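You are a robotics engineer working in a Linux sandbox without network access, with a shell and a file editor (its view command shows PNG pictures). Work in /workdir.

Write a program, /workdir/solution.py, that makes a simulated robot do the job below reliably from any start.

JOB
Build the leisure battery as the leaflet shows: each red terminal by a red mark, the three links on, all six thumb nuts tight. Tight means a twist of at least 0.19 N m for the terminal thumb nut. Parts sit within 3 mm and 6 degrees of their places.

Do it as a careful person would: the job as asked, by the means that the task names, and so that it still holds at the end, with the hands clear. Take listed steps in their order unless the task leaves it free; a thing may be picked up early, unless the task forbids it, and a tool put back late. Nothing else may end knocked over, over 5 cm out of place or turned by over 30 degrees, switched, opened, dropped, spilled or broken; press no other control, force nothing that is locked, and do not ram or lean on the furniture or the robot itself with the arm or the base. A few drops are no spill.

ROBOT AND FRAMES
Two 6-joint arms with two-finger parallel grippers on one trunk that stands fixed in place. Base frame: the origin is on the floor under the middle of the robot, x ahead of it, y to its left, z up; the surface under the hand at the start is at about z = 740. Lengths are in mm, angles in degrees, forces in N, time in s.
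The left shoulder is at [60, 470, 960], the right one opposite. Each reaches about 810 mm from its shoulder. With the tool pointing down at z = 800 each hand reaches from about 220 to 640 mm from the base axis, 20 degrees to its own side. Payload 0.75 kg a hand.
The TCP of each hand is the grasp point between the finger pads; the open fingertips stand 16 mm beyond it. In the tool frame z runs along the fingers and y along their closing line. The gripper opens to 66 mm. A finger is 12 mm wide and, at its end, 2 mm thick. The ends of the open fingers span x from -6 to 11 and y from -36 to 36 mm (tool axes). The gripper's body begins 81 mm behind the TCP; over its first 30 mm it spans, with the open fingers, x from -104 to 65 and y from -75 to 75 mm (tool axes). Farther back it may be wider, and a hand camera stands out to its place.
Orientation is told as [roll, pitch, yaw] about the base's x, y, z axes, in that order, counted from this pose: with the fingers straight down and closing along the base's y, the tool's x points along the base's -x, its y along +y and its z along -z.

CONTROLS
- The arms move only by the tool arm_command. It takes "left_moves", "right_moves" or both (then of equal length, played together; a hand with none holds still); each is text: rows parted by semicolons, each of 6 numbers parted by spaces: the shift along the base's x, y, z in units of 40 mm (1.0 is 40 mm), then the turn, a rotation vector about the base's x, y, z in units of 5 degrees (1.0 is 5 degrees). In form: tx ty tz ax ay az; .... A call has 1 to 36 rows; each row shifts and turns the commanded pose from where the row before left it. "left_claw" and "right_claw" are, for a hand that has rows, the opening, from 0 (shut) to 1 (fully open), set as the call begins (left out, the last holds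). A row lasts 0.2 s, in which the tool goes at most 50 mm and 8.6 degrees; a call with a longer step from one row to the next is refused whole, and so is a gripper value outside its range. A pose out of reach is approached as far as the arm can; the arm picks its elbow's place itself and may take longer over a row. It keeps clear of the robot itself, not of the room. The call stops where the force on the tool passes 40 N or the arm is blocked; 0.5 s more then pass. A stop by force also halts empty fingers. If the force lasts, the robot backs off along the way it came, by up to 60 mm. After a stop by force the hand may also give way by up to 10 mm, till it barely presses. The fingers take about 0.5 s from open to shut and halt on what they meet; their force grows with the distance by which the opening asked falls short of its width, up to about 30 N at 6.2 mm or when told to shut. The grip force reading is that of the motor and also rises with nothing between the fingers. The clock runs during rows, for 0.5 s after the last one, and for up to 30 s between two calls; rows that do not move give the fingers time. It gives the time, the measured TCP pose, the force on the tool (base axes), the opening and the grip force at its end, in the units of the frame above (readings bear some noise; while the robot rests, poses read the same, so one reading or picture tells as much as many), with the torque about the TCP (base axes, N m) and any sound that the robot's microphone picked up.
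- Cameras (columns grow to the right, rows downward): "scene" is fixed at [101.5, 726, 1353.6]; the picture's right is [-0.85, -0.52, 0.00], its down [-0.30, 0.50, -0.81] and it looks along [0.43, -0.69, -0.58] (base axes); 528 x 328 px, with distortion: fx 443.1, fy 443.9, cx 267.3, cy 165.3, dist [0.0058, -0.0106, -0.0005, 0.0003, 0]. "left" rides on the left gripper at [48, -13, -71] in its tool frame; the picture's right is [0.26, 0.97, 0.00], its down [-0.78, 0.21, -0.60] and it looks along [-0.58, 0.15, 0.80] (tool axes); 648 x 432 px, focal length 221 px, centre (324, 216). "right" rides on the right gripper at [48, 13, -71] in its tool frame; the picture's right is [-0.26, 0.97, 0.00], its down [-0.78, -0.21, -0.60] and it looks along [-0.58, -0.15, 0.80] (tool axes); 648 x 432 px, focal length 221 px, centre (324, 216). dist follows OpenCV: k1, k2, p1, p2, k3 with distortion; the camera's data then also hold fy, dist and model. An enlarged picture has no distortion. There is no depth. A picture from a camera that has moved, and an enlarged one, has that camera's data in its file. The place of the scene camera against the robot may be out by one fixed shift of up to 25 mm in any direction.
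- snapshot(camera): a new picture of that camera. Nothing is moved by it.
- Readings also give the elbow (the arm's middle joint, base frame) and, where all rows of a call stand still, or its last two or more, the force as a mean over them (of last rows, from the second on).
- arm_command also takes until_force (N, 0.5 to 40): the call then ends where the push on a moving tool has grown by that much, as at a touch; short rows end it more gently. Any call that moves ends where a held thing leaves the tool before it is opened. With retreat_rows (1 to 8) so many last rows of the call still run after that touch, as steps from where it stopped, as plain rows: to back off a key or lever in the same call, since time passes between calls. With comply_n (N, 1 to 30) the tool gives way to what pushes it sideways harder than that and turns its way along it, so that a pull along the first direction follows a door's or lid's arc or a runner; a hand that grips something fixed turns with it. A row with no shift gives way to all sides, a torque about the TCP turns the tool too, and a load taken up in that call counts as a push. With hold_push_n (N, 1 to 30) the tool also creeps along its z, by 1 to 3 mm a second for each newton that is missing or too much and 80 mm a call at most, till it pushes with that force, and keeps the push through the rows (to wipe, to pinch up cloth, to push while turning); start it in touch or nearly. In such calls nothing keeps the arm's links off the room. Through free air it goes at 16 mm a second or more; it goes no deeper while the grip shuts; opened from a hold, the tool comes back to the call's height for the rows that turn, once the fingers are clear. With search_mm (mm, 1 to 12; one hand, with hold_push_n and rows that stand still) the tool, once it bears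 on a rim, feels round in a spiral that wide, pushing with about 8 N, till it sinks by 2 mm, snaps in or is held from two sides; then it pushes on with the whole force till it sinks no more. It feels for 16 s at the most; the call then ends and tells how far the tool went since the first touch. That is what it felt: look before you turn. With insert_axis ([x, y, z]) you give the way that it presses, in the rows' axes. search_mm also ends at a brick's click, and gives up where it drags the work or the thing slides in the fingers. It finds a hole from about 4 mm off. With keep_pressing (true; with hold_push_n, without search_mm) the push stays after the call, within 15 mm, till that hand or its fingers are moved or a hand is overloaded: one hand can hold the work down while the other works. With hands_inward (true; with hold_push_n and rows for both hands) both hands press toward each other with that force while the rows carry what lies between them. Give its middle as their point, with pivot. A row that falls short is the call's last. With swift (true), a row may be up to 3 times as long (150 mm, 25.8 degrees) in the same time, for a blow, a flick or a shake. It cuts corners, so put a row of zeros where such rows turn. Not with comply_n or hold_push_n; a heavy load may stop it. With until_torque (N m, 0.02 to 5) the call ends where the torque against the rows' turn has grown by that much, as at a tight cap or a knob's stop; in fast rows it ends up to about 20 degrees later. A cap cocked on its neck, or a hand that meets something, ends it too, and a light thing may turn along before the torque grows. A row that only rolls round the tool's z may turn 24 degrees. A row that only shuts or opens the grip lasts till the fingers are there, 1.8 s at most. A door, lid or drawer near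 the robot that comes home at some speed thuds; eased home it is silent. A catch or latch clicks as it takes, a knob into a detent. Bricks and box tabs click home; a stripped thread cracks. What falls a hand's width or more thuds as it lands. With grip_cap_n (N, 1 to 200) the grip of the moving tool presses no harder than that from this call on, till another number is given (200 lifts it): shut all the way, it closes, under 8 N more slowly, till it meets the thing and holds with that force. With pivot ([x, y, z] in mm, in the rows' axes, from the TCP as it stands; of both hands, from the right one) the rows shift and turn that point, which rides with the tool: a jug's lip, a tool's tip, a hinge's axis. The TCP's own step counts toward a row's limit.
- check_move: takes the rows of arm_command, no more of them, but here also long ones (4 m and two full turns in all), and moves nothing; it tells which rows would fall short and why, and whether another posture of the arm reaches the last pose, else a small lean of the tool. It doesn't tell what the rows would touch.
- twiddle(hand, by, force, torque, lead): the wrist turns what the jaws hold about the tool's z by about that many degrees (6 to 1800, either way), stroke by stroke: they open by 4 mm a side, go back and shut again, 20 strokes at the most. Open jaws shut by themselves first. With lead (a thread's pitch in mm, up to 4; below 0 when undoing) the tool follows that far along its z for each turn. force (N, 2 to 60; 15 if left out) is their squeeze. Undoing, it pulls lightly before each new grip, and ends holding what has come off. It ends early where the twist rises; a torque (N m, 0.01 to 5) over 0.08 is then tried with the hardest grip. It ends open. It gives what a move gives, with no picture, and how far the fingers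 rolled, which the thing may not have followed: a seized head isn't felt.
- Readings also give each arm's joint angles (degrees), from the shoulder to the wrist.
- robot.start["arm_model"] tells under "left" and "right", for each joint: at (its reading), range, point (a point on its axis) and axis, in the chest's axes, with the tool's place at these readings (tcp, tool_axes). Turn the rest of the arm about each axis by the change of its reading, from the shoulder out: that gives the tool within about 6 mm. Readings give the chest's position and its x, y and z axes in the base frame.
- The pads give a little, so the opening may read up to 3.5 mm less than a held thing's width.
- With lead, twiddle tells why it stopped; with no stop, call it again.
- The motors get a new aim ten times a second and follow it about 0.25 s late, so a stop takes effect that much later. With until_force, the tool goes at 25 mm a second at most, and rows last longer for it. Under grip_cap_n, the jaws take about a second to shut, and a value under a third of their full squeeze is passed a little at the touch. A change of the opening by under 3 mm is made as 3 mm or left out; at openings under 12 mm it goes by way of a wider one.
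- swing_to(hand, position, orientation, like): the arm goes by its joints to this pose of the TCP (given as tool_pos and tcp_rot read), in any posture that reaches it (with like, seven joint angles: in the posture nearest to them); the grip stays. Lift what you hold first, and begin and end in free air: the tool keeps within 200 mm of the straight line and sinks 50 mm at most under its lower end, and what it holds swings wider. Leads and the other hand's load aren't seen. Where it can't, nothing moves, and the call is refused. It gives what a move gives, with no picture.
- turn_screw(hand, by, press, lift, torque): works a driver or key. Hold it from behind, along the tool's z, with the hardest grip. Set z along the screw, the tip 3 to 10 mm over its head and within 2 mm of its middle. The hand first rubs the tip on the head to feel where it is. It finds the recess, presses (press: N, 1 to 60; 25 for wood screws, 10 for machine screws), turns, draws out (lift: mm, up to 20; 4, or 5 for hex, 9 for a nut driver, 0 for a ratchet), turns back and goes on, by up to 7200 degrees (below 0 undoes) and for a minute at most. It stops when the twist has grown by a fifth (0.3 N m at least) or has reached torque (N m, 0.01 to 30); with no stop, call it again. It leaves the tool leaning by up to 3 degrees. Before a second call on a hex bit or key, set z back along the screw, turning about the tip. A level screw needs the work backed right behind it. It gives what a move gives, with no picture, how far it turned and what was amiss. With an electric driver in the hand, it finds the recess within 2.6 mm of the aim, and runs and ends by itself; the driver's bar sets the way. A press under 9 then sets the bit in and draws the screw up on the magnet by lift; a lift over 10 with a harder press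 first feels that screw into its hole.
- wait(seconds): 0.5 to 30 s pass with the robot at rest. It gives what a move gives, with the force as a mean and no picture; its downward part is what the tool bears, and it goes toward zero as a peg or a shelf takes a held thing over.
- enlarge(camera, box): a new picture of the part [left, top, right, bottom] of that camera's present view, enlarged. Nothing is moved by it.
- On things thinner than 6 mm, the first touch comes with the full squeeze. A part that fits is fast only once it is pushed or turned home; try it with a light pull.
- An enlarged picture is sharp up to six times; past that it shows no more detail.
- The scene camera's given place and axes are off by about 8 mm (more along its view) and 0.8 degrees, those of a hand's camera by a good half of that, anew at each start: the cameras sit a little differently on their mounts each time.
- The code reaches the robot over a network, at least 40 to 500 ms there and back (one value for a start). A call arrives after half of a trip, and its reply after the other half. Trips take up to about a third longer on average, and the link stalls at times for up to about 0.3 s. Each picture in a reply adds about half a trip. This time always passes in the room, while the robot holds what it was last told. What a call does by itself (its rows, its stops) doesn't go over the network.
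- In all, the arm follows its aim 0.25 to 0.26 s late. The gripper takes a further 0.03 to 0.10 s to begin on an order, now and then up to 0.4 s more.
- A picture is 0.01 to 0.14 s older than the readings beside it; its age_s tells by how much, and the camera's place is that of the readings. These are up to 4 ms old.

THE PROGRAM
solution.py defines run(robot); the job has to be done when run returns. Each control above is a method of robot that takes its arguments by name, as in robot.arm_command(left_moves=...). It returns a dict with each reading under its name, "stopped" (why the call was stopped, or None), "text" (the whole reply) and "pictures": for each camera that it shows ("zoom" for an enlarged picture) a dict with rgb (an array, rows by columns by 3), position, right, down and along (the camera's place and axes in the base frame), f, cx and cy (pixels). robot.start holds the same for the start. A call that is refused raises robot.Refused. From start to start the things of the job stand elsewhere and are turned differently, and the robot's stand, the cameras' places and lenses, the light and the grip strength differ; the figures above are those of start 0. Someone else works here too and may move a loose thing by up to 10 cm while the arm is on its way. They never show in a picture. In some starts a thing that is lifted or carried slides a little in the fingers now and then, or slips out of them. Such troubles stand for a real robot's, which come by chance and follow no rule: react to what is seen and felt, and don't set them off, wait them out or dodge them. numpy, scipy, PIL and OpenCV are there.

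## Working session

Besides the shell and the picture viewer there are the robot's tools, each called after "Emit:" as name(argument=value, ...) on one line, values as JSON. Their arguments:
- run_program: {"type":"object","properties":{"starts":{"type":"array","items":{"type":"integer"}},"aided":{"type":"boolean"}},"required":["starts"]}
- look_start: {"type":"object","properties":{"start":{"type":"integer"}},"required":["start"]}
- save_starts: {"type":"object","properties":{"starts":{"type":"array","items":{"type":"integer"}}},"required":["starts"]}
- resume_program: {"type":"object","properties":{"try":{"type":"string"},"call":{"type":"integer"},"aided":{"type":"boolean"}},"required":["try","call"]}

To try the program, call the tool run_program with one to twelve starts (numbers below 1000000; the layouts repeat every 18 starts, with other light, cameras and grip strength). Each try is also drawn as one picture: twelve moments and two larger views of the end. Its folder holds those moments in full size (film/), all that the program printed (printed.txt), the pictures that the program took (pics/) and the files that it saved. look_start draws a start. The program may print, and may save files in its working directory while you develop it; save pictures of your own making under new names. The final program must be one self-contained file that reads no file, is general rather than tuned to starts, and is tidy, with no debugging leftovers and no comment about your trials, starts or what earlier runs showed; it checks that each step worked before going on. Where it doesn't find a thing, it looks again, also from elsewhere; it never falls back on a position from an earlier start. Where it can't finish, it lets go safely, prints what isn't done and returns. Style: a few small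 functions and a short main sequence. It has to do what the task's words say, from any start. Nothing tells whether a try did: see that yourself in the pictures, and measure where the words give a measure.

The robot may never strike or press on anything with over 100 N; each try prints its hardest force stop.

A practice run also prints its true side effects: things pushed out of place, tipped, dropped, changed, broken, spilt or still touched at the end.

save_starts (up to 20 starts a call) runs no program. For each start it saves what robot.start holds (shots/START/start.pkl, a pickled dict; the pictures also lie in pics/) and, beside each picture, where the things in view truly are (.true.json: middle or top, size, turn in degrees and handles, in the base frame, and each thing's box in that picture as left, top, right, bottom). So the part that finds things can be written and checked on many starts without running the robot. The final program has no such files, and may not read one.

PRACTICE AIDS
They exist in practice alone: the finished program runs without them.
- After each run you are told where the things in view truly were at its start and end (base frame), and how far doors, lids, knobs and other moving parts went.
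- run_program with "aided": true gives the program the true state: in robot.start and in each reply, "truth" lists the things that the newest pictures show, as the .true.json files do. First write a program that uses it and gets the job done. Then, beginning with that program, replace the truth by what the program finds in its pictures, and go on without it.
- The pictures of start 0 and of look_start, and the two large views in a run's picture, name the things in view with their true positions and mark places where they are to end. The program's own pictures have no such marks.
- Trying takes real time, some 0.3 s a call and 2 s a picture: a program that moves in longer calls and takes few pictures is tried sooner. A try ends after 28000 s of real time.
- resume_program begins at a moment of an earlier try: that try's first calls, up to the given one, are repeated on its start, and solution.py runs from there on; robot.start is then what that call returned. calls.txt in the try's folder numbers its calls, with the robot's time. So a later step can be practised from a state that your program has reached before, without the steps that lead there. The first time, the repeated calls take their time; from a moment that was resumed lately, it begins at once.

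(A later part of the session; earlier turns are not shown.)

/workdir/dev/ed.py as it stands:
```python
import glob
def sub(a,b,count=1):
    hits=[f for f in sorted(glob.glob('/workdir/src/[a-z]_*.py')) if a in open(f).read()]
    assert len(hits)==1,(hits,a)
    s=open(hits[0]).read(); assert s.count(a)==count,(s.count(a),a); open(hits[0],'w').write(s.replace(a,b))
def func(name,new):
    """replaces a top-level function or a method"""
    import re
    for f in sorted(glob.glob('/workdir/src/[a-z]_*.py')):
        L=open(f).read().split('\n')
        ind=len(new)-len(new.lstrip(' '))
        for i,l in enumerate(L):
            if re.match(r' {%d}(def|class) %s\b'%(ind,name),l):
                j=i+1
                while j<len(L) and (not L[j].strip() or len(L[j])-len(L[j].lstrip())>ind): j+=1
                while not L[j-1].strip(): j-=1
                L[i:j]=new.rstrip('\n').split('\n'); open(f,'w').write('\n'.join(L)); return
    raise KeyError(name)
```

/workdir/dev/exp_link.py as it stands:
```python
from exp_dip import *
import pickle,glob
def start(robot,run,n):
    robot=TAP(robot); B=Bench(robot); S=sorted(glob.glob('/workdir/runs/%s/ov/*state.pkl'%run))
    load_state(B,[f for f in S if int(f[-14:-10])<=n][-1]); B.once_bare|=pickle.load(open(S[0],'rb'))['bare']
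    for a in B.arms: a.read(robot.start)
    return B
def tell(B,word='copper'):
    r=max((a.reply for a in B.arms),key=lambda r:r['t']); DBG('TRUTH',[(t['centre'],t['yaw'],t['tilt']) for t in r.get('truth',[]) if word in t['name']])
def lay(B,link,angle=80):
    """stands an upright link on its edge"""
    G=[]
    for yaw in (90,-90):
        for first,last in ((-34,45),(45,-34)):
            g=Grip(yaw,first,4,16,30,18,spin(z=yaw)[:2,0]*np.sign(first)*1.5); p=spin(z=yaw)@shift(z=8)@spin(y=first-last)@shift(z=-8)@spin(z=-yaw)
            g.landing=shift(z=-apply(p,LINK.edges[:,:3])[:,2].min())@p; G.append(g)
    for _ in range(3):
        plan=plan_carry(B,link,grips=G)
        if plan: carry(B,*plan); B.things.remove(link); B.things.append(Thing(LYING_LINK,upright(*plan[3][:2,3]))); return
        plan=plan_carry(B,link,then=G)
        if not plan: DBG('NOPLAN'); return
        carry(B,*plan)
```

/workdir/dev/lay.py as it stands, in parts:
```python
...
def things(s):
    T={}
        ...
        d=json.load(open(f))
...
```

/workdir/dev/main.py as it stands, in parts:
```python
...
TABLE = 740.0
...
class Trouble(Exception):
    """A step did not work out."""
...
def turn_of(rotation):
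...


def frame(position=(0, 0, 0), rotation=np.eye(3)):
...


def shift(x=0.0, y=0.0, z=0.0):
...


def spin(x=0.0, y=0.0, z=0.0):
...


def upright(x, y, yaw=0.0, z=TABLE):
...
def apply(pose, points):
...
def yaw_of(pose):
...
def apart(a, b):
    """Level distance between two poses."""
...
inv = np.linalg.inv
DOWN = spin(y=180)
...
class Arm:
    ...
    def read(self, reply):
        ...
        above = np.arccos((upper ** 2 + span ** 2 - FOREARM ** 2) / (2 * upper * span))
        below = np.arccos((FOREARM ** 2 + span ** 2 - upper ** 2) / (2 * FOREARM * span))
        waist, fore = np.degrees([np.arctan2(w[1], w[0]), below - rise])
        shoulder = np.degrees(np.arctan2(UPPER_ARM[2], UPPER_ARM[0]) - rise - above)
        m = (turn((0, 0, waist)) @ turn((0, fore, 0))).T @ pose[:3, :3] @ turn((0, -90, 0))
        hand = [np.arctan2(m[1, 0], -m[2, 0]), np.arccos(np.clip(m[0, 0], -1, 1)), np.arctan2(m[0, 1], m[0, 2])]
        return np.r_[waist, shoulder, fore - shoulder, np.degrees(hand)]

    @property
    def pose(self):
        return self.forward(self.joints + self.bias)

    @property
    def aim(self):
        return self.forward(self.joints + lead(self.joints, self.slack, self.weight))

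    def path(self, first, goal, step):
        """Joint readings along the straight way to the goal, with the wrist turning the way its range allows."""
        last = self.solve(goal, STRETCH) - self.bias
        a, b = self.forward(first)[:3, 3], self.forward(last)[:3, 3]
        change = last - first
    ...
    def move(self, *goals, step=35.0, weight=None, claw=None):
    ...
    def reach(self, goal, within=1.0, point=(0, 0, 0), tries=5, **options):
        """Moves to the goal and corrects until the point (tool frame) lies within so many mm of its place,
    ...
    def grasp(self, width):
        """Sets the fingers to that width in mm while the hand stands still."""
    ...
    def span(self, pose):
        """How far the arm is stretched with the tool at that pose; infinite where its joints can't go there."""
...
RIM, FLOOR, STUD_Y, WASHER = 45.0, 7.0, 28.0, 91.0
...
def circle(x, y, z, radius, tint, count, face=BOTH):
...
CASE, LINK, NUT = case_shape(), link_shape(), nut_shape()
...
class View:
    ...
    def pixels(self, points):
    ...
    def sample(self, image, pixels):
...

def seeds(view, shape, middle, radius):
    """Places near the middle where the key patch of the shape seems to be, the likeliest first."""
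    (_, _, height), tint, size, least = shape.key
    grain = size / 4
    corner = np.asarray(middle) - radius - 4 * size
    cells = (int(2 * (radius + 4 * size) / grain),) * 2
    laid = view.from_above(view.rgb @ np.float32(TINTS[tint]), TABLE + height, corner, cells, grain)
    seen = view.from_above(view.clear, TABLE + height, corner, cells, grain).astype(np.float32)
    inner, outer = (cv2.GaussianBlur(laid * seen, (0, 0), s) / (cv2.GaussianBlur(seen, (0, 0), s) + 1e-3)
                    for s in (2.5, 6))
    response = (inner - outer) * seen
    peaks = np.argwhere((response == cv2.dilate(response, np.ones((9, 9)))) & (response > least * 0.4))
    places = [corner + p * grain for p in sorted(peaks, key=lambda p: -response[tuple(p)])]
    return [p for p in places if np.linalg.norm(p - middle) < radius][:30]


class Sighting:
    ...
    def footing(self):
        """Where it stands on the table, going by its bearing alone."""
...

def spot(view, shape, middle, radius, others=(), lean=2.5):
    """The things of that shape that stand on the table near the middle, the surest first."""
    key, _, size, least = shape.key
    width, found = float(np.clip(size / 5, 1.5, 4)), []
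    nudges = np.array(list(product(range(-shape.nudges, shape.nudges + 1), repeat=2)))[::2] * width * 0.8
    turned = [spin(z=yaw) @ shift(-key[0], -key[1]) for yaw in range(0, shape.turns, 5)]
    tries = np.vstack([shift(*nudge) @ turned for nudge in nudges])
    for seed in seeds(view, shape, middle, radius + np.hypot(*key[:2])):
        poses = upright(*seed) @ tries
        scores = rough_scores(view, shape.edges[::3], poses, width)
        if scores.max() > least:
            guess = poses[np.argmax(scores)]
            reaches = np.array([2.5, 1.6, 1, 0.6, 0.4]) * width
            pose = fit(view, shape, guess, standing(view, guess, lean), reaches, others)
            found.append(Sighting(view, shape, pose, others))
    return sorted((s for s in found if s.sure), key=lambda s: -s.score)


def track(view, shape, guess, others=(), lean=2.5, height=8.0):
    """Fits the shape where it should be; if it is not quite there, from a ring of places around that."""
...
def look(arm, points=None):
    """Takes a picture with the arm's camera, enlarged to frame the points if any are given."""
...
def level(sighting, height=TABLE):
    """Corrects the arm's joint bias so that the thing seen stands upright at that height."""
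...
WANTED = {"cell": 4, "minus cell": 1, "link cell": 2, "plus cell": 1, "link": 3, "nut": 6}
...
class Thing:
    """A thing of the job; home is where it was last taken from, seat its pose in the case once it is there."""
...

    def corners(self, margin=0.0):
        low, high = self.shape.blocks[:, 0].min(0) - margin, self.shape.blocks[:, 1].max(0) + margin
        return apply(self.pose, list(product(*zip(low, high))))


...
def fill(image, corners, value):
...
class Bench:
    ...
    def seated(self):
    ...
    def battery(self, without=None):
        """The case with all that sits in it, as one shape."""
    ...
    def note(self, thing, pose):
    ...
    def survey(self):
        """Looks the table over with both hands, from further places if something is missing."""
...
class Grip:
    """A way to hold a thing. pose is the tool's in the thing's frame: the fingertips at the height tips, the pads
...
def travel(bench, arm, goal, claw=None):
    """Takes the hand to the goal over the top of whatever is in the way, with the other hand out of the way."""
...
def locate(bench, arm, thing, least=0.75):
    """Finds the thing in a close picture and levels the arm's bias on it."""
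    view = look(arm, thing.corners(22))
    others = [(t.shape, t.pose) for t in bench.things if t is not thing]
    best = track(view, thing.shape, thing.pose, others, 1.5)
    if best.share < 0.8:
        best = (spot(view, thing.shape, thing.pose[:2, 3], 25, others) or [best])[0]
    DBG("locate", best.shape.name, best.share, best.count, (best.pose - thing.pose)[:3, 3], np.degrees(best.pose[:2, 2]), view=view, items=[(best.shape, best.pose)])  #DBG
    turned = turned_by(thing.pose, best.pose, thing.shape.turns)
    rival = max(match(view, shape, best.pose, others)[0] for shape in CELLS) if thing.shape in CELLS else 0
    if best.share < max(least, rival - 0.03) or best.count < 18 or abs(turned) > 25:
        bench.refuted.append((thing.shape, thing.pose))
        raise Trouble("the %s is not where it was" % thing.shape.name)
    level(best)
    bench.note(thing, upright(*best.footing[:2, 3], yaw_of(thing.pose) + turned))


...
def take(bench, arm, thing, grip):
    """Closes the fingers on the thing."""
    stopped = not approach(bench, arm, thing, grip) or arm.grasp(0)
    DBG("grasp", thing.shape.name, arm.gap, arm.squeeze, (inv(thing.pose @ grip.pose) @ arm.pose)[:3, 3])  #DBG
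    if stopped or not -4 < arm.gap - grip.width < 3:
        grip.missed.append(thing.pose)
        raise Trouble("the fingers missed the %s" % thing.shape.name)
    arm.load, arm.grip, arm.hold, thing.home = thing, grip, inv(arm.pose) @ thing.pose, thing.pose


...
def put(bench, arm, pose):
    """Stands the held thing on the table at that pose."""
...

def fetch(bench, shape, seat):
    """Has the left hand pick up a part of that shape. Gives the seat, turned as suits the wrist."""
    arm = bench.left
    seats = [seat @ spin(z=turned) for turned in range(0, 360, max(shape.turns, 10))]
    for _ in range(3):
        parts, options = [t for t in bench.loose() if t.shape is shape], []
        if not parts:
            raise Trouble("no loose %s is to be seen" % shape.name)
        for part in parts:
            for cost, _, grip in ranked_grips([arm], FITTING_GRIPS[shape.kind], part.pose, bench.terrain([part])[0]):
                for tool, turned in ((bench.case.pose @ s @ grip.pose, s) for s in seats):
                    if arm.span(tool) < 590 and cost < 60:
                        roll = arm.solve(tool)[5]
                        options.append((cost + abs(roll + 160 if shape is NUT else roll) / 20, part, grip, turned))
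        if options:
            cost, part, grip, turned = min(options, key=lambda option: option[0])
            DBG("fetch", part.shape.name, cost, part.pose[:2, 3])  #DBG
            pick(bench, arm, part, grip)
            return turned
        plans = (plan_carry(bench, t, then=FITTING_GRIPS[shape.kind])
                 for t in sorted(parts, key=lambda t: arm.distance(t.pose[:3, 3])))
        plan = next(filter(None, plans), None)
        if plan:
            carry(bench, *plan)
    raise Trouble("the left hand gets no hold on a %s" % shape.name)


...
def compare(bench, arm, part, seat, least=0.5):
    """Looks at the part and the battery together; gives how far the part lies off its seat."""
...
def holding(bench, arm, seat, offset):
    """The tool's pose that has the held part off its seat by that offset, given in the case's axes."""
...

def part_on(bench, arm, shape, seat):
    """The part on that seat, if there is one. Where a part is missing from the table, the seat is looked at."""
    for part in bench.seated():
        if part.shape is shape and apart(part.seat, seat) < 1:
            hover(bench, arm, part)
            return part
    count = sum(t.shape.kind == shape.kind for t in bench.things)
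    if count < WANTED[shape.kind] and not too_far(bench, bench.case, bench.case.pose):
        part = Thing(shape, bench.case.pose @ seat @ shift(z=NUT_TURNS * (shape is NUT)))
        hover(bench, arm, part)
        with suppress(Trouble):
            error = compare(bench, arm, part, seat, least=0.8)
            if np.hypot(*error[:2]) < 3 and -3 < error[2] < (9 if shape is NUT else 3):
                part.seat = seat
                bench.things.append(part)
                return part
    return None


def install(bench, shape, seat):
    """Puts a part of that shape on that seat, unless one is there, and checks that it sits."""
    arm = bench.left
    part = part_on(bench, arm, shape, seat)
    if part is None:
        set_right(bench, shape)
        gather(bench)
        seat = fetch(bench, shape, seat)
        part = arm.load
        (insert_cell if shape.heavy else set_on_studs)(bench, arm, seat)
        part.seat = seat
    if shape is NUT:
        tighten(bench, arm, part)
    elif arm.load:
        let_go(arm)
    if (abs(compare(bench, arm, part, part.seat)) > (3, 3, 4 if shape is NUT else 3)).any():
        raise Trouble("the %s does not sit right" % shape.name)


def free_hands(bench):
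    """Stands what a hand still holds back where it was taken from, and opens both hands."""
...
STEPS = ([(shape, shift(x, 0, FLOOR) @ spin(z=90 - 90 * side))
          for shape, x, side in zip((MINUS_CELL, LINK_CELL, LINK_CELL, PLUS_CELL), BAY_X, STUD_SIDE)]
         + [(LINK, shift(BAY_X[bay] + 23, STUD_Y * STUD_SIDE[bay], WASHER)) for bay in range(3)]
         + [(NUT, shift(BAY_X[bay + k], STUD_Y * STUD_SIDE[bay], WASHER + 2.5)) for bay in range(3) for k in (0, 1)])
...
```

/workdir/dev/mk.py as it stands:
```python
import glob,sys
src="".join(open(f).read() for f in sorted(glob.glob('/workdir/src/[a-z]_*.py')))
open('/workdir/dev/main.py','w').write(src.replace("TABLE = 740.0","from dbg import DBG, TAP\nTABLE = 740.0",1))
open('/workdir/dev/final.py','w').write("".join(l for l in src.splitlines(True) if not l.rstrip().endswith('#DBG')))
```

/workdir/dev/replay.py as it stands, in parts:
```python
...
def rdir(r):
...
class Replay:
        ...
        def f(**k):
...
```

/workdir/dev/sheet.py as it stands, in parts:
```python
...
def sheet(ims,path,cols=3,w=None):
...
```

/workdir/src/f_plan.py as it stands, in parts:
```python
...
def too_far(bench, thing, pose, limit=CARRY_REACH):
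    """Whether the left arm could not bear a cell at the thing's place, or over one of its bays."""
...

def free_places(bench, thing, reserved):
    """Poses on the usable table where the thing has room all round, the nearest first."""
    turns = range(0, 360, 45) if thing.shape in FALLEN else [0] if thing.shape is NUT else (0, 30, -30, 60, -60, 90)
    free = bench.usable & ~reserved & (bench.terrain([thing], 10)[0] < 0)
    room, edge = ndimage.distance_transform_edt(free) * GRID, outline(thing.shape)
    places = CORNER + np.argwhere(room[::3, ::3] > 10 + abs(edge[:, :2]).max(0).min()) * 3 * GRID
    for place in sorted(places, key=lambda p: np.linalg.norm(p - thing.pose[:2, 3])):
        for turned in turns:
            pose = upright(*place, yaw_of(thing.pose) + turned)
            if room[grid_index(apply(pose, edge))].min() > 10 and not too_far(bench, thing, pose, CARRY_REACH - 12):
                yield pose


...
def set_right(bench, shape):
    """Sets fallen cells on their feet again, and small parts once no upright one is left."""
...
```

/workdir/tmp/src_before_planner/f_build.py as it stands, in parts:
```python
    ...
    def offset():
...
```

```bash
cd /workdir; L=$(grep -l slipped runs/*/dbg.txt | sed -E 's#runs/0*([0-9]+)_start([0-9]+)/.*#\1_\2#'); timeout 500 python3 dev/tslips.py $L 2>&1 | cut -c1-220
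```

```text
29_2 184 plus cell left [324. 297. 932.] [([329.0, 302.0, 791.0], 167.0, 0)] 1
29_2 225 plus cell left [334. 300. 871.] [([330.0, 299.0, 791.0], 164.0, 0)] 1
29_4 49 minus cell left [359. 428. 870.] [([397.0, 379.0, 760.0], 109.0, 90)] 1
38_100 67 minus cell left [352. 426. 871.] [([276.0, 445.0, 760.0], -42.0, 90)] 1
38_103 659 nut left [421. 247. 894.] [([491.0, 283.0, 845.0], 117.0, 0), ([480.0, 239.0, 845.0], 64.0, 0), ([426.0, 252.0, 851.0], -157.0, 0)] 3
38_103 949 nut left [284. -62. 776.] [] 3
38_105 108 minus cell left [428. 335. 967.] [([440.0, 422.0, 791.0], 160.0, 0), ([552.0, 428.0, 789.0], 120.0, 0), ([513.0, 269.0, 791.0], 39.0, 0)] 3
38_105 787 plus cell left [506. 258. 955.] [([494.0, 161.0, 762.0], -91.0, 91), ([495.0, 162.0, 760.0], -132.0, 90)] 2
38_109 600 nut left [475. 179. 892.] [([413.0, 189.0, 845.0], 98.0, 0), ([466.0, 171.0, 851.0], 18.0, 0), ([399.0, 145.0, 845.0], 101.0, 0)] 3
38_110 697 nut right [ 376. -192.  784.] [] 1
43_113 192 link left [478.  45. 782.] [] 2
43_118 638 nut right [ 344. -259.  787.] [([498.0, 318.0, 845.0], -171.0, 0)] 2
43_118 767 nut right [ 314. -316.  785.] [] 1
43_119 305 link right [ 258. -123.  778.] [] 1
43_121 504 nut left [318. -28. 790.] [] 1
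43_123 341 link left [384.  75. 884.] [([321.0, 2.0, 746.0], -116.0, 180)] 1
48_124 175 plus cell left [393. 251. 876.] [([427.0, 257.0, 791.0], 65.0, 0)] 1
48_124 288 link right [ 396. -147.  777.] [] 1
48_126 487 nut left [269. -60. 884.] [] 0
48_129 636 nut left [345.   5. 902.] [([327.0, 3.0, 751.0], -32.0, 66), ([327.0, 3.0, 751.0], -31.0, 66)] 2
48_135 639 nut left [274. -40. 908.] [([275.0, -59.0, 751.0], 94.0, 66)] 1
48_135 777 nut right [ 623. -319.  781.] [] 1
```

```bash
cd /workdir; cat > tmp/e.py <<'EOF'
import sys; sys.path[:0]=['/workdir/dev']
from ed import *
sub("def seeds(view, shape, middle, radius):","def seeds(view, shape, middle, radius, floor):")
sub("TABLE + height, corner, cells, grain)","floor + height, corner, cells, grain)",2)
sub('''def spot(view, shape, middle, radius, others=(), lean=2.5):
    """The things of that shape that stand on the table near the middle, the surest first."""''','''def spot(view, shape, middle, radius, others=(), lean=2.5, floor=TABLE):
    """The things of that shape that stand on that floor near the middle, the surest first."""''')
sub("""    for seed in seeds(view, shape, middle, radius + np.hypot(*key[:2])):
        poses = upright(*seed) @ tries""","""    for seed in seeds(view, shape, middle, radius + np.hypot(*key[:2]), floor):
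        poses = upright(*seed, z=floor) @ tries""")
sub('''def fetch(bench, shape, seat):''','''def look_over_case(bench):
    """Pictures of the case from above and from several sides, each with the case's pose in it."""
    arm, case, views = bench.left, bench.case, []
    for yaw in range(0, 360, 90):
        pose = case.pose @ shift(-15, 0, 260) @ spin(z=yaw) @ shift(25) @ DOWN
        if arm.span(pose) < 595:
            travel(bench, arm, pose, claw=66)
            view = look(arm, apply(case.pose, list(product((-120, 120), (-60, 60), (RIM, 120)))))
            seen = track(view, bench.battery(), case.pose)
            DBG("over", seen.share, seen.count, view=view, items=[(seen.shape, seen.pose)])  #DBG
            if seen.share > 0.55:
                level(seen)
                bench.note(case, seen.footing)
                views.append((view, seen.pose))
    return views


def fetch(bench, shape, seat):''')
EOF
python3 tmp/e.py; python3 dev/mk.py; grep -n "DONE" runs/048_start131/dbg.txt runs/048_start128/dbg.txt runs/048_start127/dbg.txt| cut -c1-90; grep -m1 survey runs/048_start131/dbg.txt runs/048_start128/dbg.txt runs/048_start127/dbg.txt | cut -c1-420
cat > dev/exp_drop.py <<'EOF'
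from exp_link import *
def truth_of(B,word):
    r=max((a.reply for a in B.arms),key=lambda r:r['t']); T=r.get('truth',[]); c=[t for t in T if t['name']=='cell case']
    if not c: return None
    case=upright(*c[0]['centre'][:2],c[0]['yaw'])
    return [(apply(inv(case),t['centre']).round().tolist(),round((t['yaw']-c[0]['yaw']+180)%360-180),t['tilt']) for t in T if word in t['name'] and t['name']!='cell case' and (t['tilt']>3 or 765<t['centre'][2] and round(t['centre'][2]) not in (789,791,796,798,837,845))]
def drop(B,shape,seat,offset,yaw=0):
    """takes a part, holds it off its seat by the offset and opens the fingers"""
    arm=B.left; seat=fetch(B,shape,seat); part=arm.load
    travel(B,arm,holding(B,arm,seat,shift(*offset[:2],offset[2]+8)@spin(z=yaw)))
    try: compare(B,arm,part,seat)
    except Trouble: pass
    arm.reach(holding(B,arm,seat,shift(*offset)@spin(z=yaw)),2,arm.hold[:3,3],tries=2)
    arm.load,arm.weight=None,0.0; arm.grasp(arm.gap+10); arm.grasp(44); arm.move(shift(z=40)@arm.pose)
    B.things.remove(part); DBG('DROP',shape.name,np.array(offset,float),yaw,save=B)
EOF
cat > solution.py <<'EOF'
import sys; sys.path[:0]=['/workdir/dev']
from exp_drop import *
def run(robot):
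    B=start(robot,'048_start131',CALL); rng=np.random.default_rng(0)
    for k in range(6):
        shape,seat=STEPS[7+k]
        try:
            drop(B,shape,seat,(rng.normal(0,12),rng.normal(0,12)-0.5*seat[1,3]*(k%2),30))
            look_over_case(B); DBG('TRUTH',truth_of(B,'nut'))
        except Trouble as e: DBG('TROUBLE',e); free_hands(B)
EOF
```

```text
runs/048_start131/dbg.txt:48:80 DONE minus cell 108.30
runs/048_start131/dbg.txt:81:114 DONE link cell 156.80
runs/048_start131/dbg.txt:111:145 DONE link cell 199.60
runs/048_start131/dbg.txt:247:275 DONE plus cell 387.50
runs/048_start131/dbg.txt:289:353 DONE link 508.80
runs/048_start131/dbg.txt:326:398 DONE link 566.10
runs/048_start131/dbg.txt:360:440 DONE link 625.00
runs/048_start131/dbg.txt:415:515 DONE nut 753.50
runs/048_start131/dbg.txt:475:609 DONE nut 914.20
runs/048_start131/dbg.txt:542:711 DONE nut 1083.00
runs/048_start131/dbg.txt:609:820 DONE nut 1255.10
runs/048_start131/dbg.txt:670:916 DONE nut 1418.00
runs/048_start131/dbg.txt:729:1010 DONE nut 1580.10
runs/048_start128/dbg.txt:72:116 DONE minus cell 191.40
runs/048_start128/dbg.txt:116:160 DONE link cell 255.00
runs/048_start128/dbg.txt:147:191 DONE link cell 301.60
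runs/048_start128/dbg.txt:176:221 DONE plus cell 350.20
runs/048_start128/dbg.txt:212:269 DONE link 426.10
runs/048_start128/dbg.txt:247:316 DONE link 501.20
runs/048_start128/dbg.txt:300:381 DONE link 602.20
runs/048_start128/dbg.txt:357:469 DONE nut 766.90
runs/048_start128/dbg.txt:417:559 DONE nut 941.00
runs/048_start128/dbg.txt:471:642 DONE nut 1099.60
runs/048_start128/dbg.txt:530:732 DONE nut 1267.70
runs/048_start128/dbg.txt:585:817 DONE nut 1431.20
runs/048_start128/dbg.txt:649:912 DONE nut 1600.60
runs/048_start127/dbg.txt:61:99 DONE minus cell 143.80
runs/048_start127/dbg.txt:90:129 DONE link cell 183.20
runs/048_start127/dbg.txt:121:161 DONE link cell 227.20
runs/048_start127/dbg.txt:152:193 DONE plus cell 266.60
runs/048_start127/dbg.txt:182:225 DONE link 309.20
runs/048_start127/dbg.txt:217:272 DONE link 380.50
runs/048_start127/dbg.txt:256:323 DONE link 455.70
runs/048_start127/dbg.txt:314:412 DONE nut 615.70
runs/048_start127/dbg.txt:372:500 DONE nut 779.60
runs/048_start127/dbg.txt:433:592 DONE nut 949.30
runs/048_start127/dbg.txt:494:684 DONE nut 1114.50
runs/048_start127/dbg.txt:556:779 DONE nut 1288.20
runs/048_start127/dbg.txt:615:868 DONE nut 1451.60
runs/048_start131/dbg.txt:28 survey 1 16 case 496 235 -78; link cell 337 463 -117; link 346 178 130; nut 521 -141 3; nut 484 -23 4; link 542 8 75; nut 411 -12 3; nut 330 -85 3; nut 264 -125 3; link 475 48 86; minus cell 424 566 -94; nut 360 5 3; link cell 337 285 -36; plus cell 597 542 -10; [-0.3  0.  -0.1  1.6  1.8 -3.5] [ 0.9 -0.1  0.4 -2.1  0.1 -1.9]
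runs/048_start128/dbg.txt:28 survey 1 16 case 426 -0 -90; link cell 273 40 143; plus cell 481 306 156; link cell 287 180 164; minus cell 508 179 -32; nut 441 -323 5; nut 495 -335 5; nut 439 -422 5; nut 272 -389 5; nut 374 -285 5; nut 611 -168 5; link 307 -220 41; link 520 -190 56; link 446 -201 151; [-0.3  0.  -0.1  1.8  0.6  2.8] [ 0.2  0.  -0.3 -0.   0.5 -4.5]
runs/048_start127/dbg.txt:28 survey 1 16 case 486 200 72; link cell 436 7 -148; nut 492 -275 -1; nut 410 -292 -1; minus cell 341 415 -28; nut 323 -235 -1; nut 595 -132 -0; link cell 341 250 -24; link 397 -105 109; nut 418 -180 0; plus cell 549 443 -83; link 554 -48 140; nut 621 -180 -0; link 342 40 34; [ 0.9 -0.2 -0.1 -2.8 -0.8  0.5] [-0.7  0.1 -0.6  1.9 -0.5 -0.1]
```

```bash
cd /workdir; sed -i 's/CALL/440/' solution.py; cat dev/ov.py
```

```text
"""ov.py RUN[_start] from to [cols] [width] [pattern]"""
import sys,glob,cv2,os
from sheet import sheet
a=sys.argv; r=a[1].split('_'); d=glob.glob('/workdir/runs/%03d_start%s'%(int(r[0]),r[1] if len(r)>1 else '*'))[0] if a[1]!='re' else '/workdir/tmp/re'
F=[f for f in sorted(glob.glob(d+'/ov/*.jpg')) if int(a[2])<=int(os.path.basename(f)[:4])<=int(a[3]) and (len(a)<7 or any(p in f for p in a[6].split(',')))]
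sheet([cv2.imread(f) for f in F[:20]],'/workdir/tmp/s.png',int(a[4]) if len(a)>4 else 3,int(a[5]) if len(a)>5 else None); print(len(F))
```

Emit:
resume_program(try="048_start131", call=440, aided=true)

```text
start 131: the program ran to its end; ended at 1145 s after 285 calls; force stops 0; side effects: leisure nut on the floor; picture: runs/051_start131/film.png
truly, at the start (base frame, mm): cell case middle [500.0, 233.0, 764.0], turned -78.0 degrees; minus end cell middle [430.0, 565.0, 791.0], turned -95.0 degrees; link cell middle [342.0, 462.0, 789.0], turned -118.0 degrees; link cell middle [341.0, 284.0, 789.0], turned -36.0 degrees; plus end cell middle [603.0, 540.0, 791.0], turned -11.0 degrees; copper cell link middle [349.0, 178.0, 746.0], turned -52.0 degrees; copper cell link middle [479.0, 47.0, 746.0], turned -95.0 degrees; copper cell link middle [545.0, 8.0, 746.0], turned -105.0 degrees; terminal thumb nut middle [267.0, -125.0, 751.0], turned -123.0 degrees; terminal thumb nut middle [333.0, -85.0, 751.0], turned -7.0 degrees; terminal thumb nut middle [363.0, 5.0, 751.0], turned -109.0 degrees; terminal thumb nut middle [415.0, -13.0, 751.0], turned -55.0 degrees; terminal thumb nut middle [525.0, -141.0, 751.0], turned 28.0 degrees; terminal thumb nut middle [488.0, -23.0, 751.0], turned 12.0 degrees; large burner lid middle [380.0, -240.0, 747.0], turned -90.0 degrees; small burner crown middle [366.0, -327.0, 750.0], turned -130.0 degrees
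truly, at the end (base frame, mm): cell case middle [481.0, 256.0, 764.0], turned -78.0 degrees; minus end cell middle [464.0, 341.0, 798.0], turned -78.0 degrees; link cell middle [483.0, 252.0, 796.0], turned -78.0 degrees; link cell middle [473.0, 296.0, 796.0], turned 101.0 degrees; plus end cell middle [492.0, 206.0, 798.0], turned 102.0 degrees; copper cell link middle [497.0, 325.0, 837.0], turned -78.0 degrees; copper cell link middle [450.0, 268.0, 837.0], turned -79.0 degrees; copper cell link middle [515.0, 235.0, 837.0], turned -80.0 degrees; terminal thumb nut middle [483.0, 228.0, 838.0], turned -48.0 degrees; terminal thumb nut middle [18.0, 595.0, 11.0], turned 25.0 degrees; terminal thumb nut middle [462.0, 319.0, 838.0], turned 159.0 degrees; terminal thumb nut middle [470.0, 276.0, 839.0], turned -170.0 degrees; terminal thumb nut middle [505.0, 216.0, 846.0], turned -143.0 degrees; terminal thumb nut middle [497.0, 277.0, 839.0], turned -137.0 degrees; small burner crown middle [366.0, -327.0, 750.0], turned -130.0 degrees; battery leaflet middle [726.0, 107.0, 873.0], turned -81.0 degrees
```

```bash
cd /workdir; grep -E "DROP|TRUTH|TROUBLE|over" runs/051_start131/dbg.txt | cut -c1-260; python3 dev/ov.py 51_131 0 999 3 520 over
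```

```text
18 DROP nut [ 1.5 -1.6 30. ] 0
22 over 0.87 380
25 over 0.84 489
28 over 0.89 368
32 over 0.87 469
32 TRUTH [([-65.0, -6.0, 98.0], -122, 180)]
69 DROP nut [  7.7 -12.7  30. ] 0
73 over 0.87 381
76 over 0.85 488
79 over 0.89 370
83 over 0.87 476
83 TRUTH [([-65.0, -6.0, 98.0], -122, 180), ([-22.0, -6.0, 99.0], -91, 90)]
121 DROP nut [-6.4  4.3 30. ] 0
124 over 0.88 376
127 over 0.85 489
130 over 0.88 368
134 over 0.87 470
134 TRUTH [([-428.0, -382.0, -729.0], 103, 180), ([-66.0, -5.0, 98.0], -123, 180), ([-22.0, -6.0, 99.0], -91, 90)]
170 DROP nut [15.6 25.4 30. ] 0
173 over 0.85 381
176 over 0.82 484
179 over 0.87 372
183 over 0.84 477
183 TRUTH [([28.0, -4.0, 98.0], 30, 33), ([-428.0, -382.0, -729.0], 103, 180), ([-66.0, -5.0, 98.0], -123, 180), ([-22.0, -6.0, 99.0], -91, 90)]
219 DROP nut [ -8.4 -15.2  30. ] 0
222 over 0.83 376
225 over 0.79 483
228 over 0.83 368
232 over 0.81 475
232 TRUTH [([28.0, -4.0, 98.0], 30, 33), ([-428.0, -382.0, -729.0], 103, 180), ([-66.0, -5.0, 98.0], -123, 180), ([-22.0, -7.0, 99.0], -92, 90), ([-17.0, 20.0, 99.0], -59, 59)]
272 DROP nut [ -7.5 -13.5  30. ] 0
275 over 0.78 379
278 over 0.77 488
281 over 0.84 372
285 over 0.79 468
285 TRUTH [([28.0, -4.0, 98.0], 30, 33), ([-428.0, -382.0, -729.0], 103, 180), ([-66.0, -5.0, 98.0], -123, 180), ([-22.0, -7.0, 99.0], -92, 90), ([44.0, 15.0, 106.0], -65, 13), ([-17.0, 20.0, 99.0], -59, 59)]
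24
```

View /workdir/tmp/s.png

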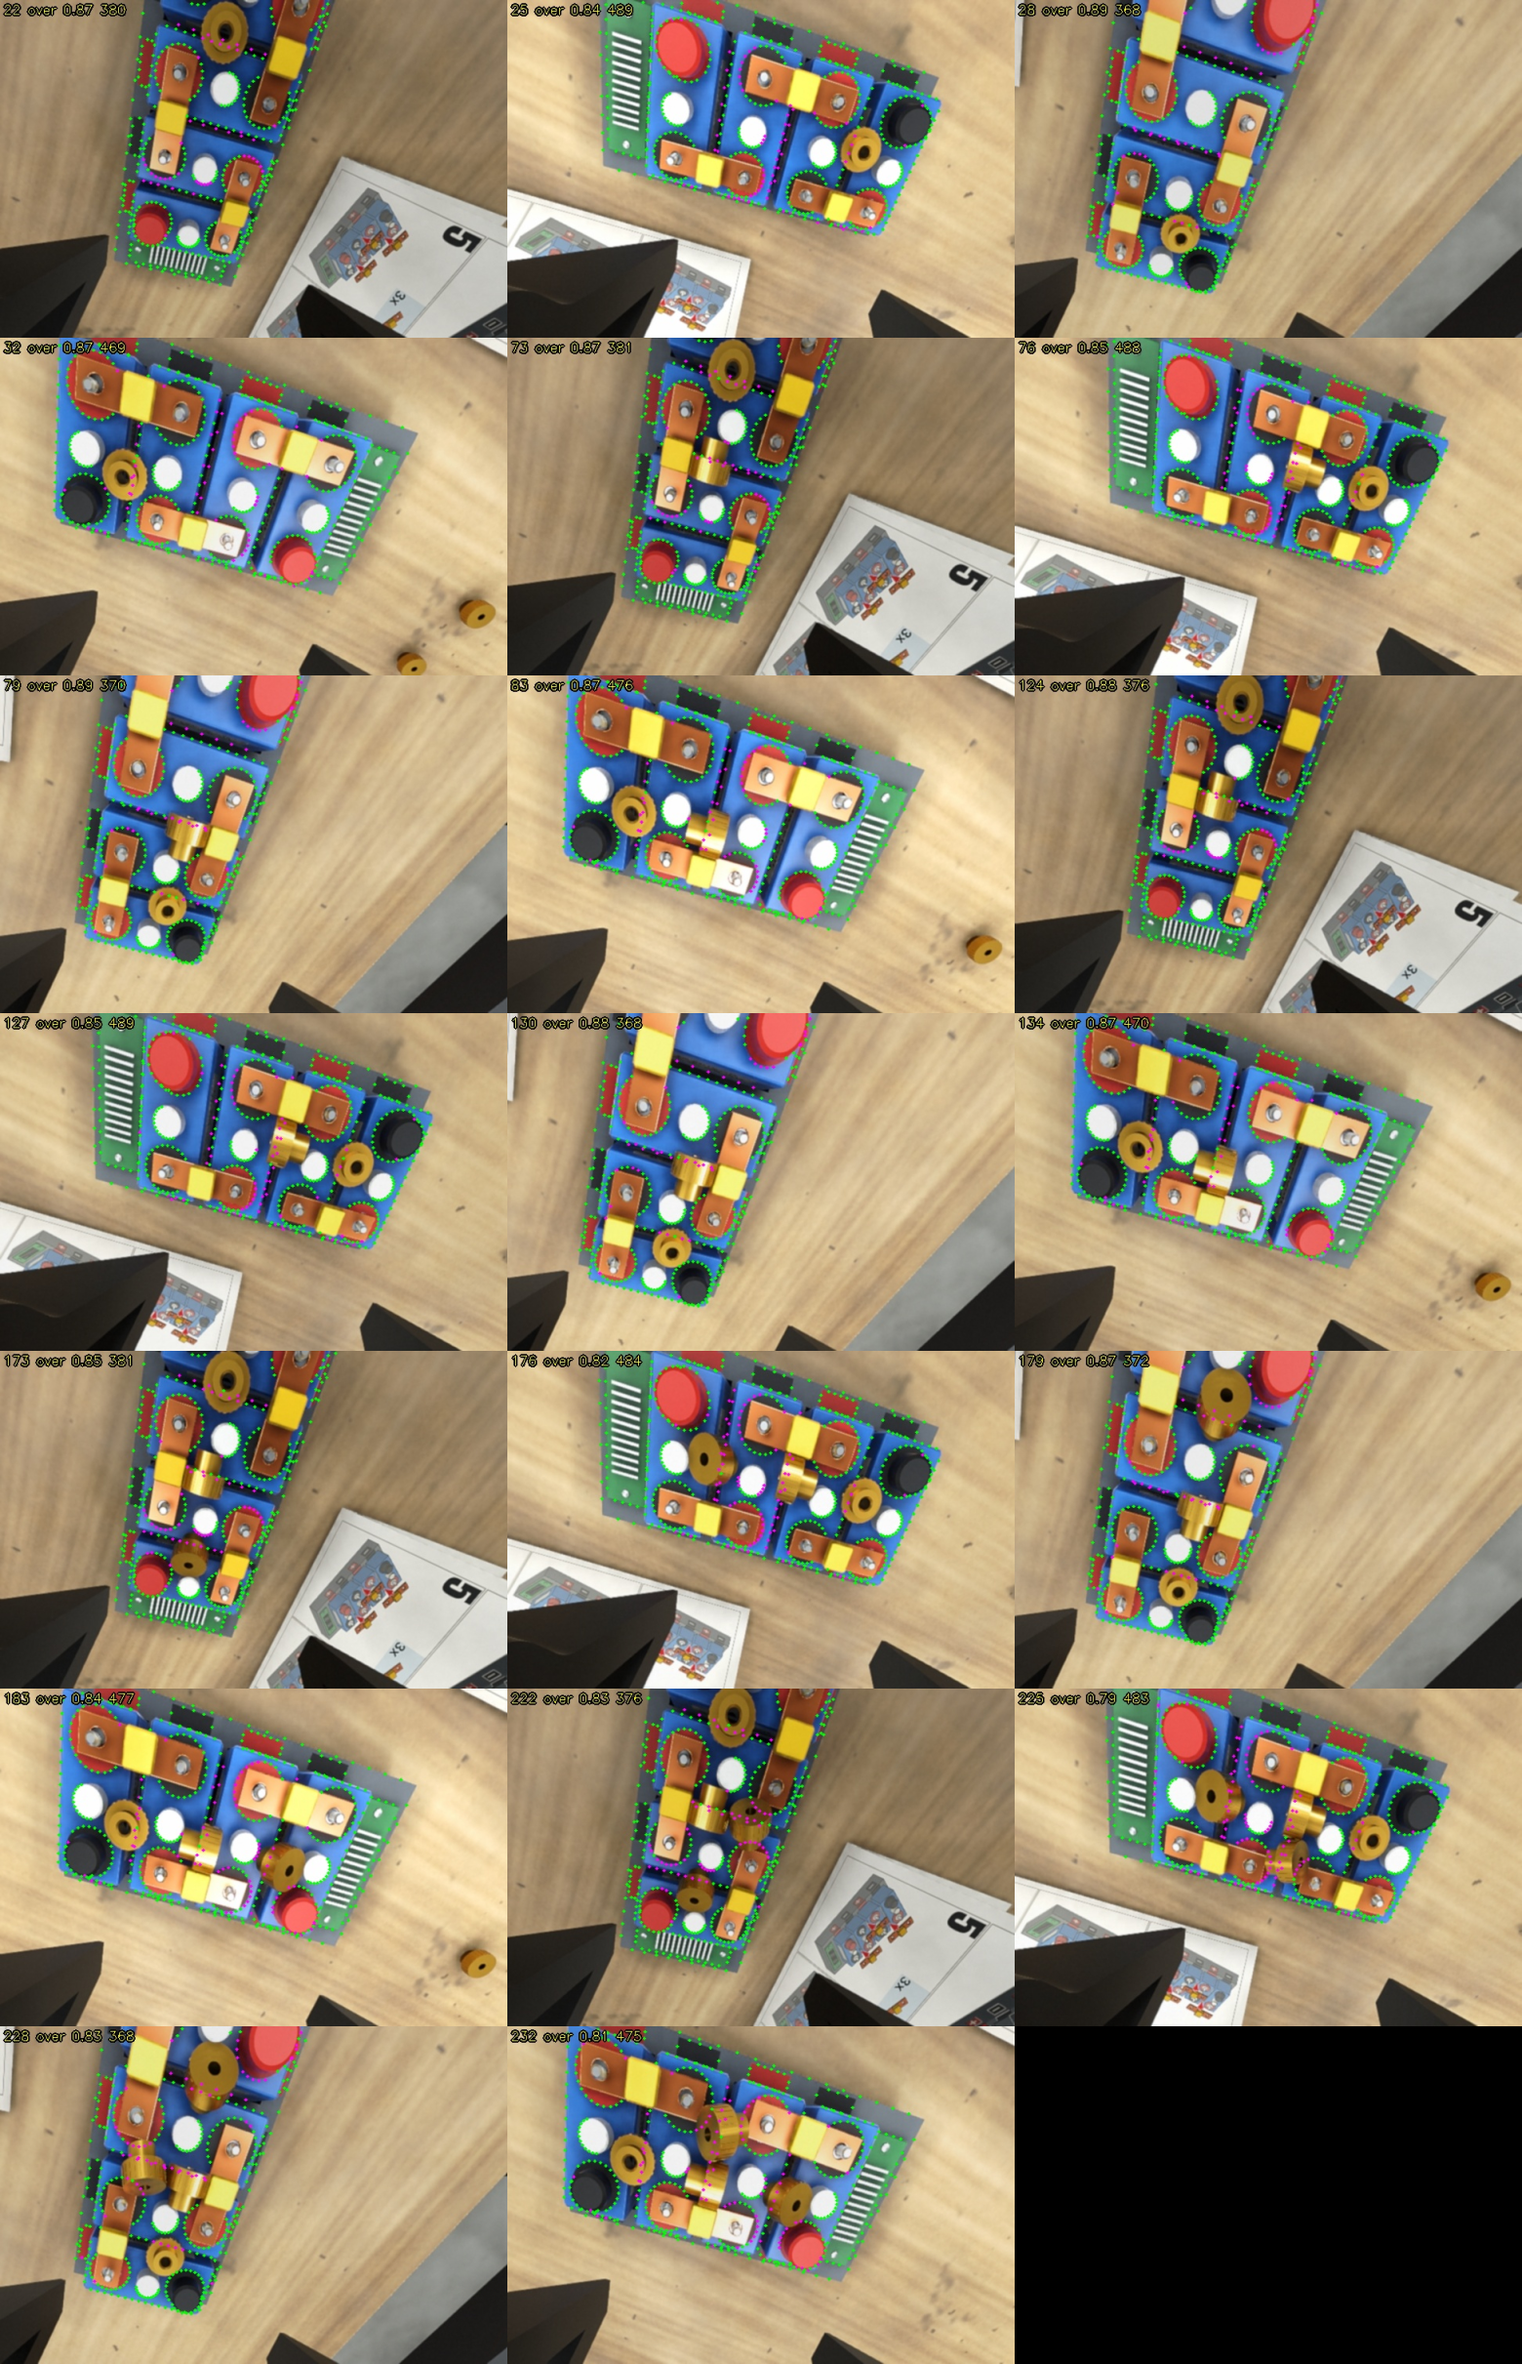

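```bash
cd /workdir; cat > tmp/e.py <<'EOF'
import sys; sys.path[:0]=['/workdir/dev']
from ed import *
import re
s=open('/workdir/src/f_plan.py').read()
a,b=s.index('def look_over_case'),s.index('def fetch(')
open('/workdir/src/f_plan.py','w').write(s[:a]+s[b:])
open('/workdir/src/f_stray.py','w').write('''

# ---------------------------------------------------------------- parts that have dropped onto the case

TOP_CORNER, TOP_SIZE = np.array([-130.0, -75.0]), (260, 150)


def sight_battery(bench, arm):
    """Takes a picture of the whole battery and notes where it stands."""
    view = look(arm, apply(bench.case.pose, list(product((-120, 120), (-60, 60), (RIM, 130)))))
    seen = track(view, bench.battery(), bench.case.pose)
    DBG("over", seen.share, seen.count, view=view, items=[(seen.shape, seen.pose)])  #DBG
    if seen.share < 0.5:
        raise Trouble("the case is not where it was")
    level(seen)
    bench.note(bench.case, seen.footing)
    return seen


def look_over_case(bench):
    """Sightings of the battery from above, with the hand turned every way that it can."""
    for yaw in range(0, 360, 90):
        pose = bench.case.pose @ shift(-15, 0, 270) @ spin(z=yaw) @ shift(15) @ DOWN
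        if bench.left.span(pose) < 595:
            travel(bench, bench.left, pose, claw=66)
            yield sight_battery(bench, bench.left)


def stray_metal(bench, seen):
    """The picture with 1 where brass or copper shows on the battery and none belongs, -1 where there is none."""
    red, green, blue = np.moveaxis(seen.view.rgb, -1, 0)
    metal = (red > 0.15) & (green > 0.45 * red) & (blue < 0.62 * red)
    telling = np.zeros_like(seen.view.clear)
    for thing in sorted([bench.case, *bench.seated()], key=lambda t: not t.shape.heavy):
        margin, pose = -2 if thing.shape.heavy else 1.5, seen.pose @ inv(bench.case.pose) @ thing.pose
        for low, high in thing.shape.blocks:
            corners = apply(pose, list(product(*zip(low - margin, high + margin))))
            fill(telling, seen.view.pixels(corners), int(thing.shape.heavy))
    return np.where(metal, 1, np.where(green + blue < 1.3, -1, 0)).astype(np.float32) * telling * seen.view.clear


def small_stray(bench, shape, sightings):
    """Where a link or nut lies on the battery, as the pose of its middle in the case's frame; None if none does."""
    images, best, place = [stray_metal(bench, seen) for seen in sightings], 0.15, None
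    for height in (58, 93, 99, 105):
        plane = np.moveaxis(np.mgrid[:TOP_SIZE[0], :TOP_SIZE[1], height:height + 1][..., 0], 0, -1) + (*TOP_CORNER, 0)
        laid = np.mean([s.view.sample(i, s.view.pixels(apply(s.pose, plane))) for s, i in zip(sightings, images)], axis=0)
        for yaw in range(0, shape.turns, 10):
            patch = fill(np.zeros((71, 71), np.float32), apply(spin(z=yaw), shape.edges[:, :3])[:, 1::-1] + 35, 1)
            scores = cv2.filter2D(laid, -1, patch / patch.sum(), borderType=cv2.BORDER_CONSTANT)
            if scores.max() > best:
                best, place = scores.max(), frame(plane.reshape(-1, 3)[scores.argmax()]) @ spin(z=yaw)
    DBG("stray", shape.name, best, None if place is None else np.r_[place[:3, 3], yaw_of(place)])  #DBG
    return place


def pluck(bench, shape, place):
    """Takes a link or nut off the battery, however it lies, reaching down where the fingers have most room."""
    arm, blocks, options = bench.left, bench.battery().blocks, []
    for yaw in range(0, 360, 15) if shape is NUT else (0, 180):
        grip = Grip(yaw, 0, -6, 8, 36, 25)
        tips = list(product((-5, 0, 5, 10), (-21, -17, -13, 13, 17, 21), [16]))
        points = apply(place, np.vstack([grip.hand, apply(grip.pose, tips)]))[:, None]
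        over = ((points > blocks[:, 0] - 1) & (points < blocks[:, 1] + 1))[..., :2].all(2)
        rise = (over * (blocks[:, 1, 2] + 1 - points[..., 2])).max()
        if arm.span(bench.case.pose @ place @ shift(z=40) @ grip.pose) < 590:
            options.append((rise + 3 * np.sin(np.radians(2 * yaw) + 2.4 * bench.surveys), rise, grip))
    _, rise, grip = min(options, key=lambda option: option[0])
    tool = place @ shift(z=max(rise, 0)) @ grip.pose
    travel(bench, arm, bench.case.pose @ shift(z=35) @ tool, claw=grip.opening)
    sight_battery(bench, arm)
    arm.reach(bench.case.pose @ shift(z=20) @ tool, 1.5, (0, 0, 12), tries=2)
    arm.reach(bench.case.pose @ tool, 1.2, (0, 0, 12), tries=3, step=6)
    arm.grasp(0)
    DBG("pluck", rise, yaw_of(tool), arm.gap, (inv(bench.case.pose @ tool) @ arm.pose)[:3, 3])  #DBG
    part = Thing(shape, bench.case.pose @ place @ shift(z=-12))
    part.home = next(free_places(bench, part), None)
    arm.load, arm.grip, arm.hold = part, grip, inv(arm.pose) @ part.pose
    arm.move(shift(z=30) @ arm.pose, step=6)
    put(bench, arm, part.home)


def recover(bench, shape):
    """Looks for a missing part on the case. A cell is noted as it stands there, a small part is set on the table."""
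    sightings = list(look_over_case(bench))
    if shape.heavy:
        found = [(cell.score, inv(seen.pose) @ cell.pose) for seen in sightings for cell in
                 spot(seen.view, shape, seen.pose[:2, 3], 130, [(seen.shape, seen.pose)], 15, TABLE + RIM - 5)]
        DBG("cells", *["%.0f %s %s;" % (s, p[:3, 3], turn_of(p[:3, :3])) for s, p in found])  #DBG
        found = [f for f in found if all(apart(f[1], t.seat) > 15 for t in bench.seated())]
        if found:
            cell = Thing(shape, bench.case.pose @ max(found, key=lambda f: f[0])[1])
            cell.home = next(free_places(bench, cell), None)
            bench.things.append(cell)
    elif (place := small_stray(bench, shape, sightings)) is not None:
        pluck(bench, shape, place)
        bench.survey()
''')
sub("def free_places(bench, thing, reserved):","def free_places(bench, thing, reserved=np.False_):")
sub("""    level(best)
    bench.note(thing, upright(*best.footing[:2, 3], yaw_of(thing.pose) + turned))""","""    if thing.raised:
        thing.pose = best.pose
    else:
        level(best)
        bench.note(thing, upright(*best.footing[:2, 3], yaw_of(thing.pose) + turned))""")
sub("""    def corners(self, margin=0.0):""","""    @property
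    def raised(self):
        return self.pose[2, 3] > TABLE + FLOOR / 2

    def corners(self, margin=0.0):""")
sub("""    arm.load, arm.grip, arm.hold, thing.home = thing, grip, inv(arm.pose) @ thing.pose, thing.pose
""","""    arm.load, arm.grip, arm.hold = thing, grip, inv(arm.pose) @ thing.pose
    thing.home = thing.home if thing.raised else thing.pose
""")
sub("""    count = sum(t.shape.kind == shape.kind for t in bench.things)
    if count < WANTED[shape.kind] and not too_far(bench, bench.case, bench.case.pose):
""","""    if missing(bench, shape):
""")
sub("""def part_on(bench, arm, shape, seat):""",'''def missing(bench, shape):
    """Whether a part of that kind is neither on the table nor on its seat, and may be found on the case."""
    count = sum(t.shape.kind == shape.kind for t in bench.things)
    return count < WANTED[shape.kind] and not too_far(bench, bench.case, bench.case.pose)


def part_on(bench, arm, shape, seat):''')
sub("""    if part is None:
        set_right(bench, shape)
""","""    if part is None:
        if missing(bench, shape):
            recover(bench, shape)
        set_right(bench, shape)
""")
EOF
python3 tmp/e.py; python3 dev/mk.py; cat > dev/tstray.py <<'EOF'
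"""tstray.py RUN shape : the stray finder on recorded overhead pictures"""
import sys; sys.path[:0]=['/workdir/dev']
from tfall import *
import glob
run=sys.argv[1]; shape={'nut':NUT,'link':LINK}[sys.argv[2]]; d=rdir(run); L=[l.split() for l in open(d+'/dbg.txt')]
drops=[int(l[0]) for l in L if l[1]=='DROP']; out=[]
for n in drops[:int(sys.argv[3])]:
    ov=[int(l[0]) for l in L if l[1]=='over' and n<int(l[0])<n+18]
    B,V,R=views(run,d+'/ov/%04d_state.pkl'%n,n,max(ov)+1); S=[]
    for v in V:
        if v.n in ov: s=track(v,B.battery(),B.case.pose); level(s); S.append(s)
    t=time.time(); p=small_stray(B,shape,S); print(n,None if p is None else (p[:3,3],yaw_of(p)),'%.1fs'%(time.time()-t),[' '.join(l[2:]) for l in L if l[1]=='TRUTH' and int(l[0])>n][0])
    for s in S[:4]:
        m=stray_metal(B,s); im=(s.view.rgb[:,:,::-1]*255).astype(np.uint8).copy(); im[m>0]=(255,0,255); im[m==0]=im[m==0]//3
        if p is not None: cv2.circle(im,tuple(s.view.pixels(apply(s.pose,p[:3,3])).astype(int).tolist()),6,(0,255,0),-1)
        out.append(im)
sheet(out[:8]+out[-4:],'/workdir/tmp/s.png',4,400)
EOF
python3 dev/tstray.py 51_131 nut 6
```

```text
18 (array([-65.,  -8.,  93.]), np.float64(0.0)) 0.1s [([-65.0, -6.0, 98.0], -122, 180)]
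69 (array([-65.,  -8.,  93.]), np.float64(0.0)) 0.1s [([-65.0, -6.0, 98.0], -122, 180), ([-22.0, -6.0, 99.0], -91, 90)]
121 (array([-66.,  -7.,  93.]), np.float64(0.0)) 0.1s [([-428.0, -382.0, -729.0], 103, 180), ([-66.0, -5.0, 98.0], -123, 180), ([-22.0, -6.0, 99.0], -91, 90)]
170 (array([31., -4., 99.]), np.float64(0.0)) 0.1s [([28.0, -4.0, 98.0], 30, 33), ([-428.0, -382.0, -729.0], 103, 180), ([-66.0, -5.0, 98.0], -123, 180), ([-22.0, -6.0, 99.0], -91, 90)]
219 (array([-20.,  19.,  93.]), np.float64(0.0)) 0.1s [([28.0, -4.0, 98.0], 30, 33), ([-428.0, -382.0, -729.0], 103, 180), ([-66.0, -5.0, 98.0], -123, 180), ([-22.0, -7.0, 99.0], -92, 90), ([-17.0, 20.0, 99.0], -59, 59)]
272 (array([32., -4., 93.]), np.float64(0.0)) 0.1s [([28.0, -4.0, 98.0], 30, 33), ([-428.0, -382.0, -729.0], 103, 180), ([-66.0, -5.0, 98.0], -123, 180), ([-22.0, -7.0, 99.0], -92, 90), ([44.0, 15.0, 106.0], -65, 13), ([-17.0, 20.0, 99.0], -59, 59)]
```

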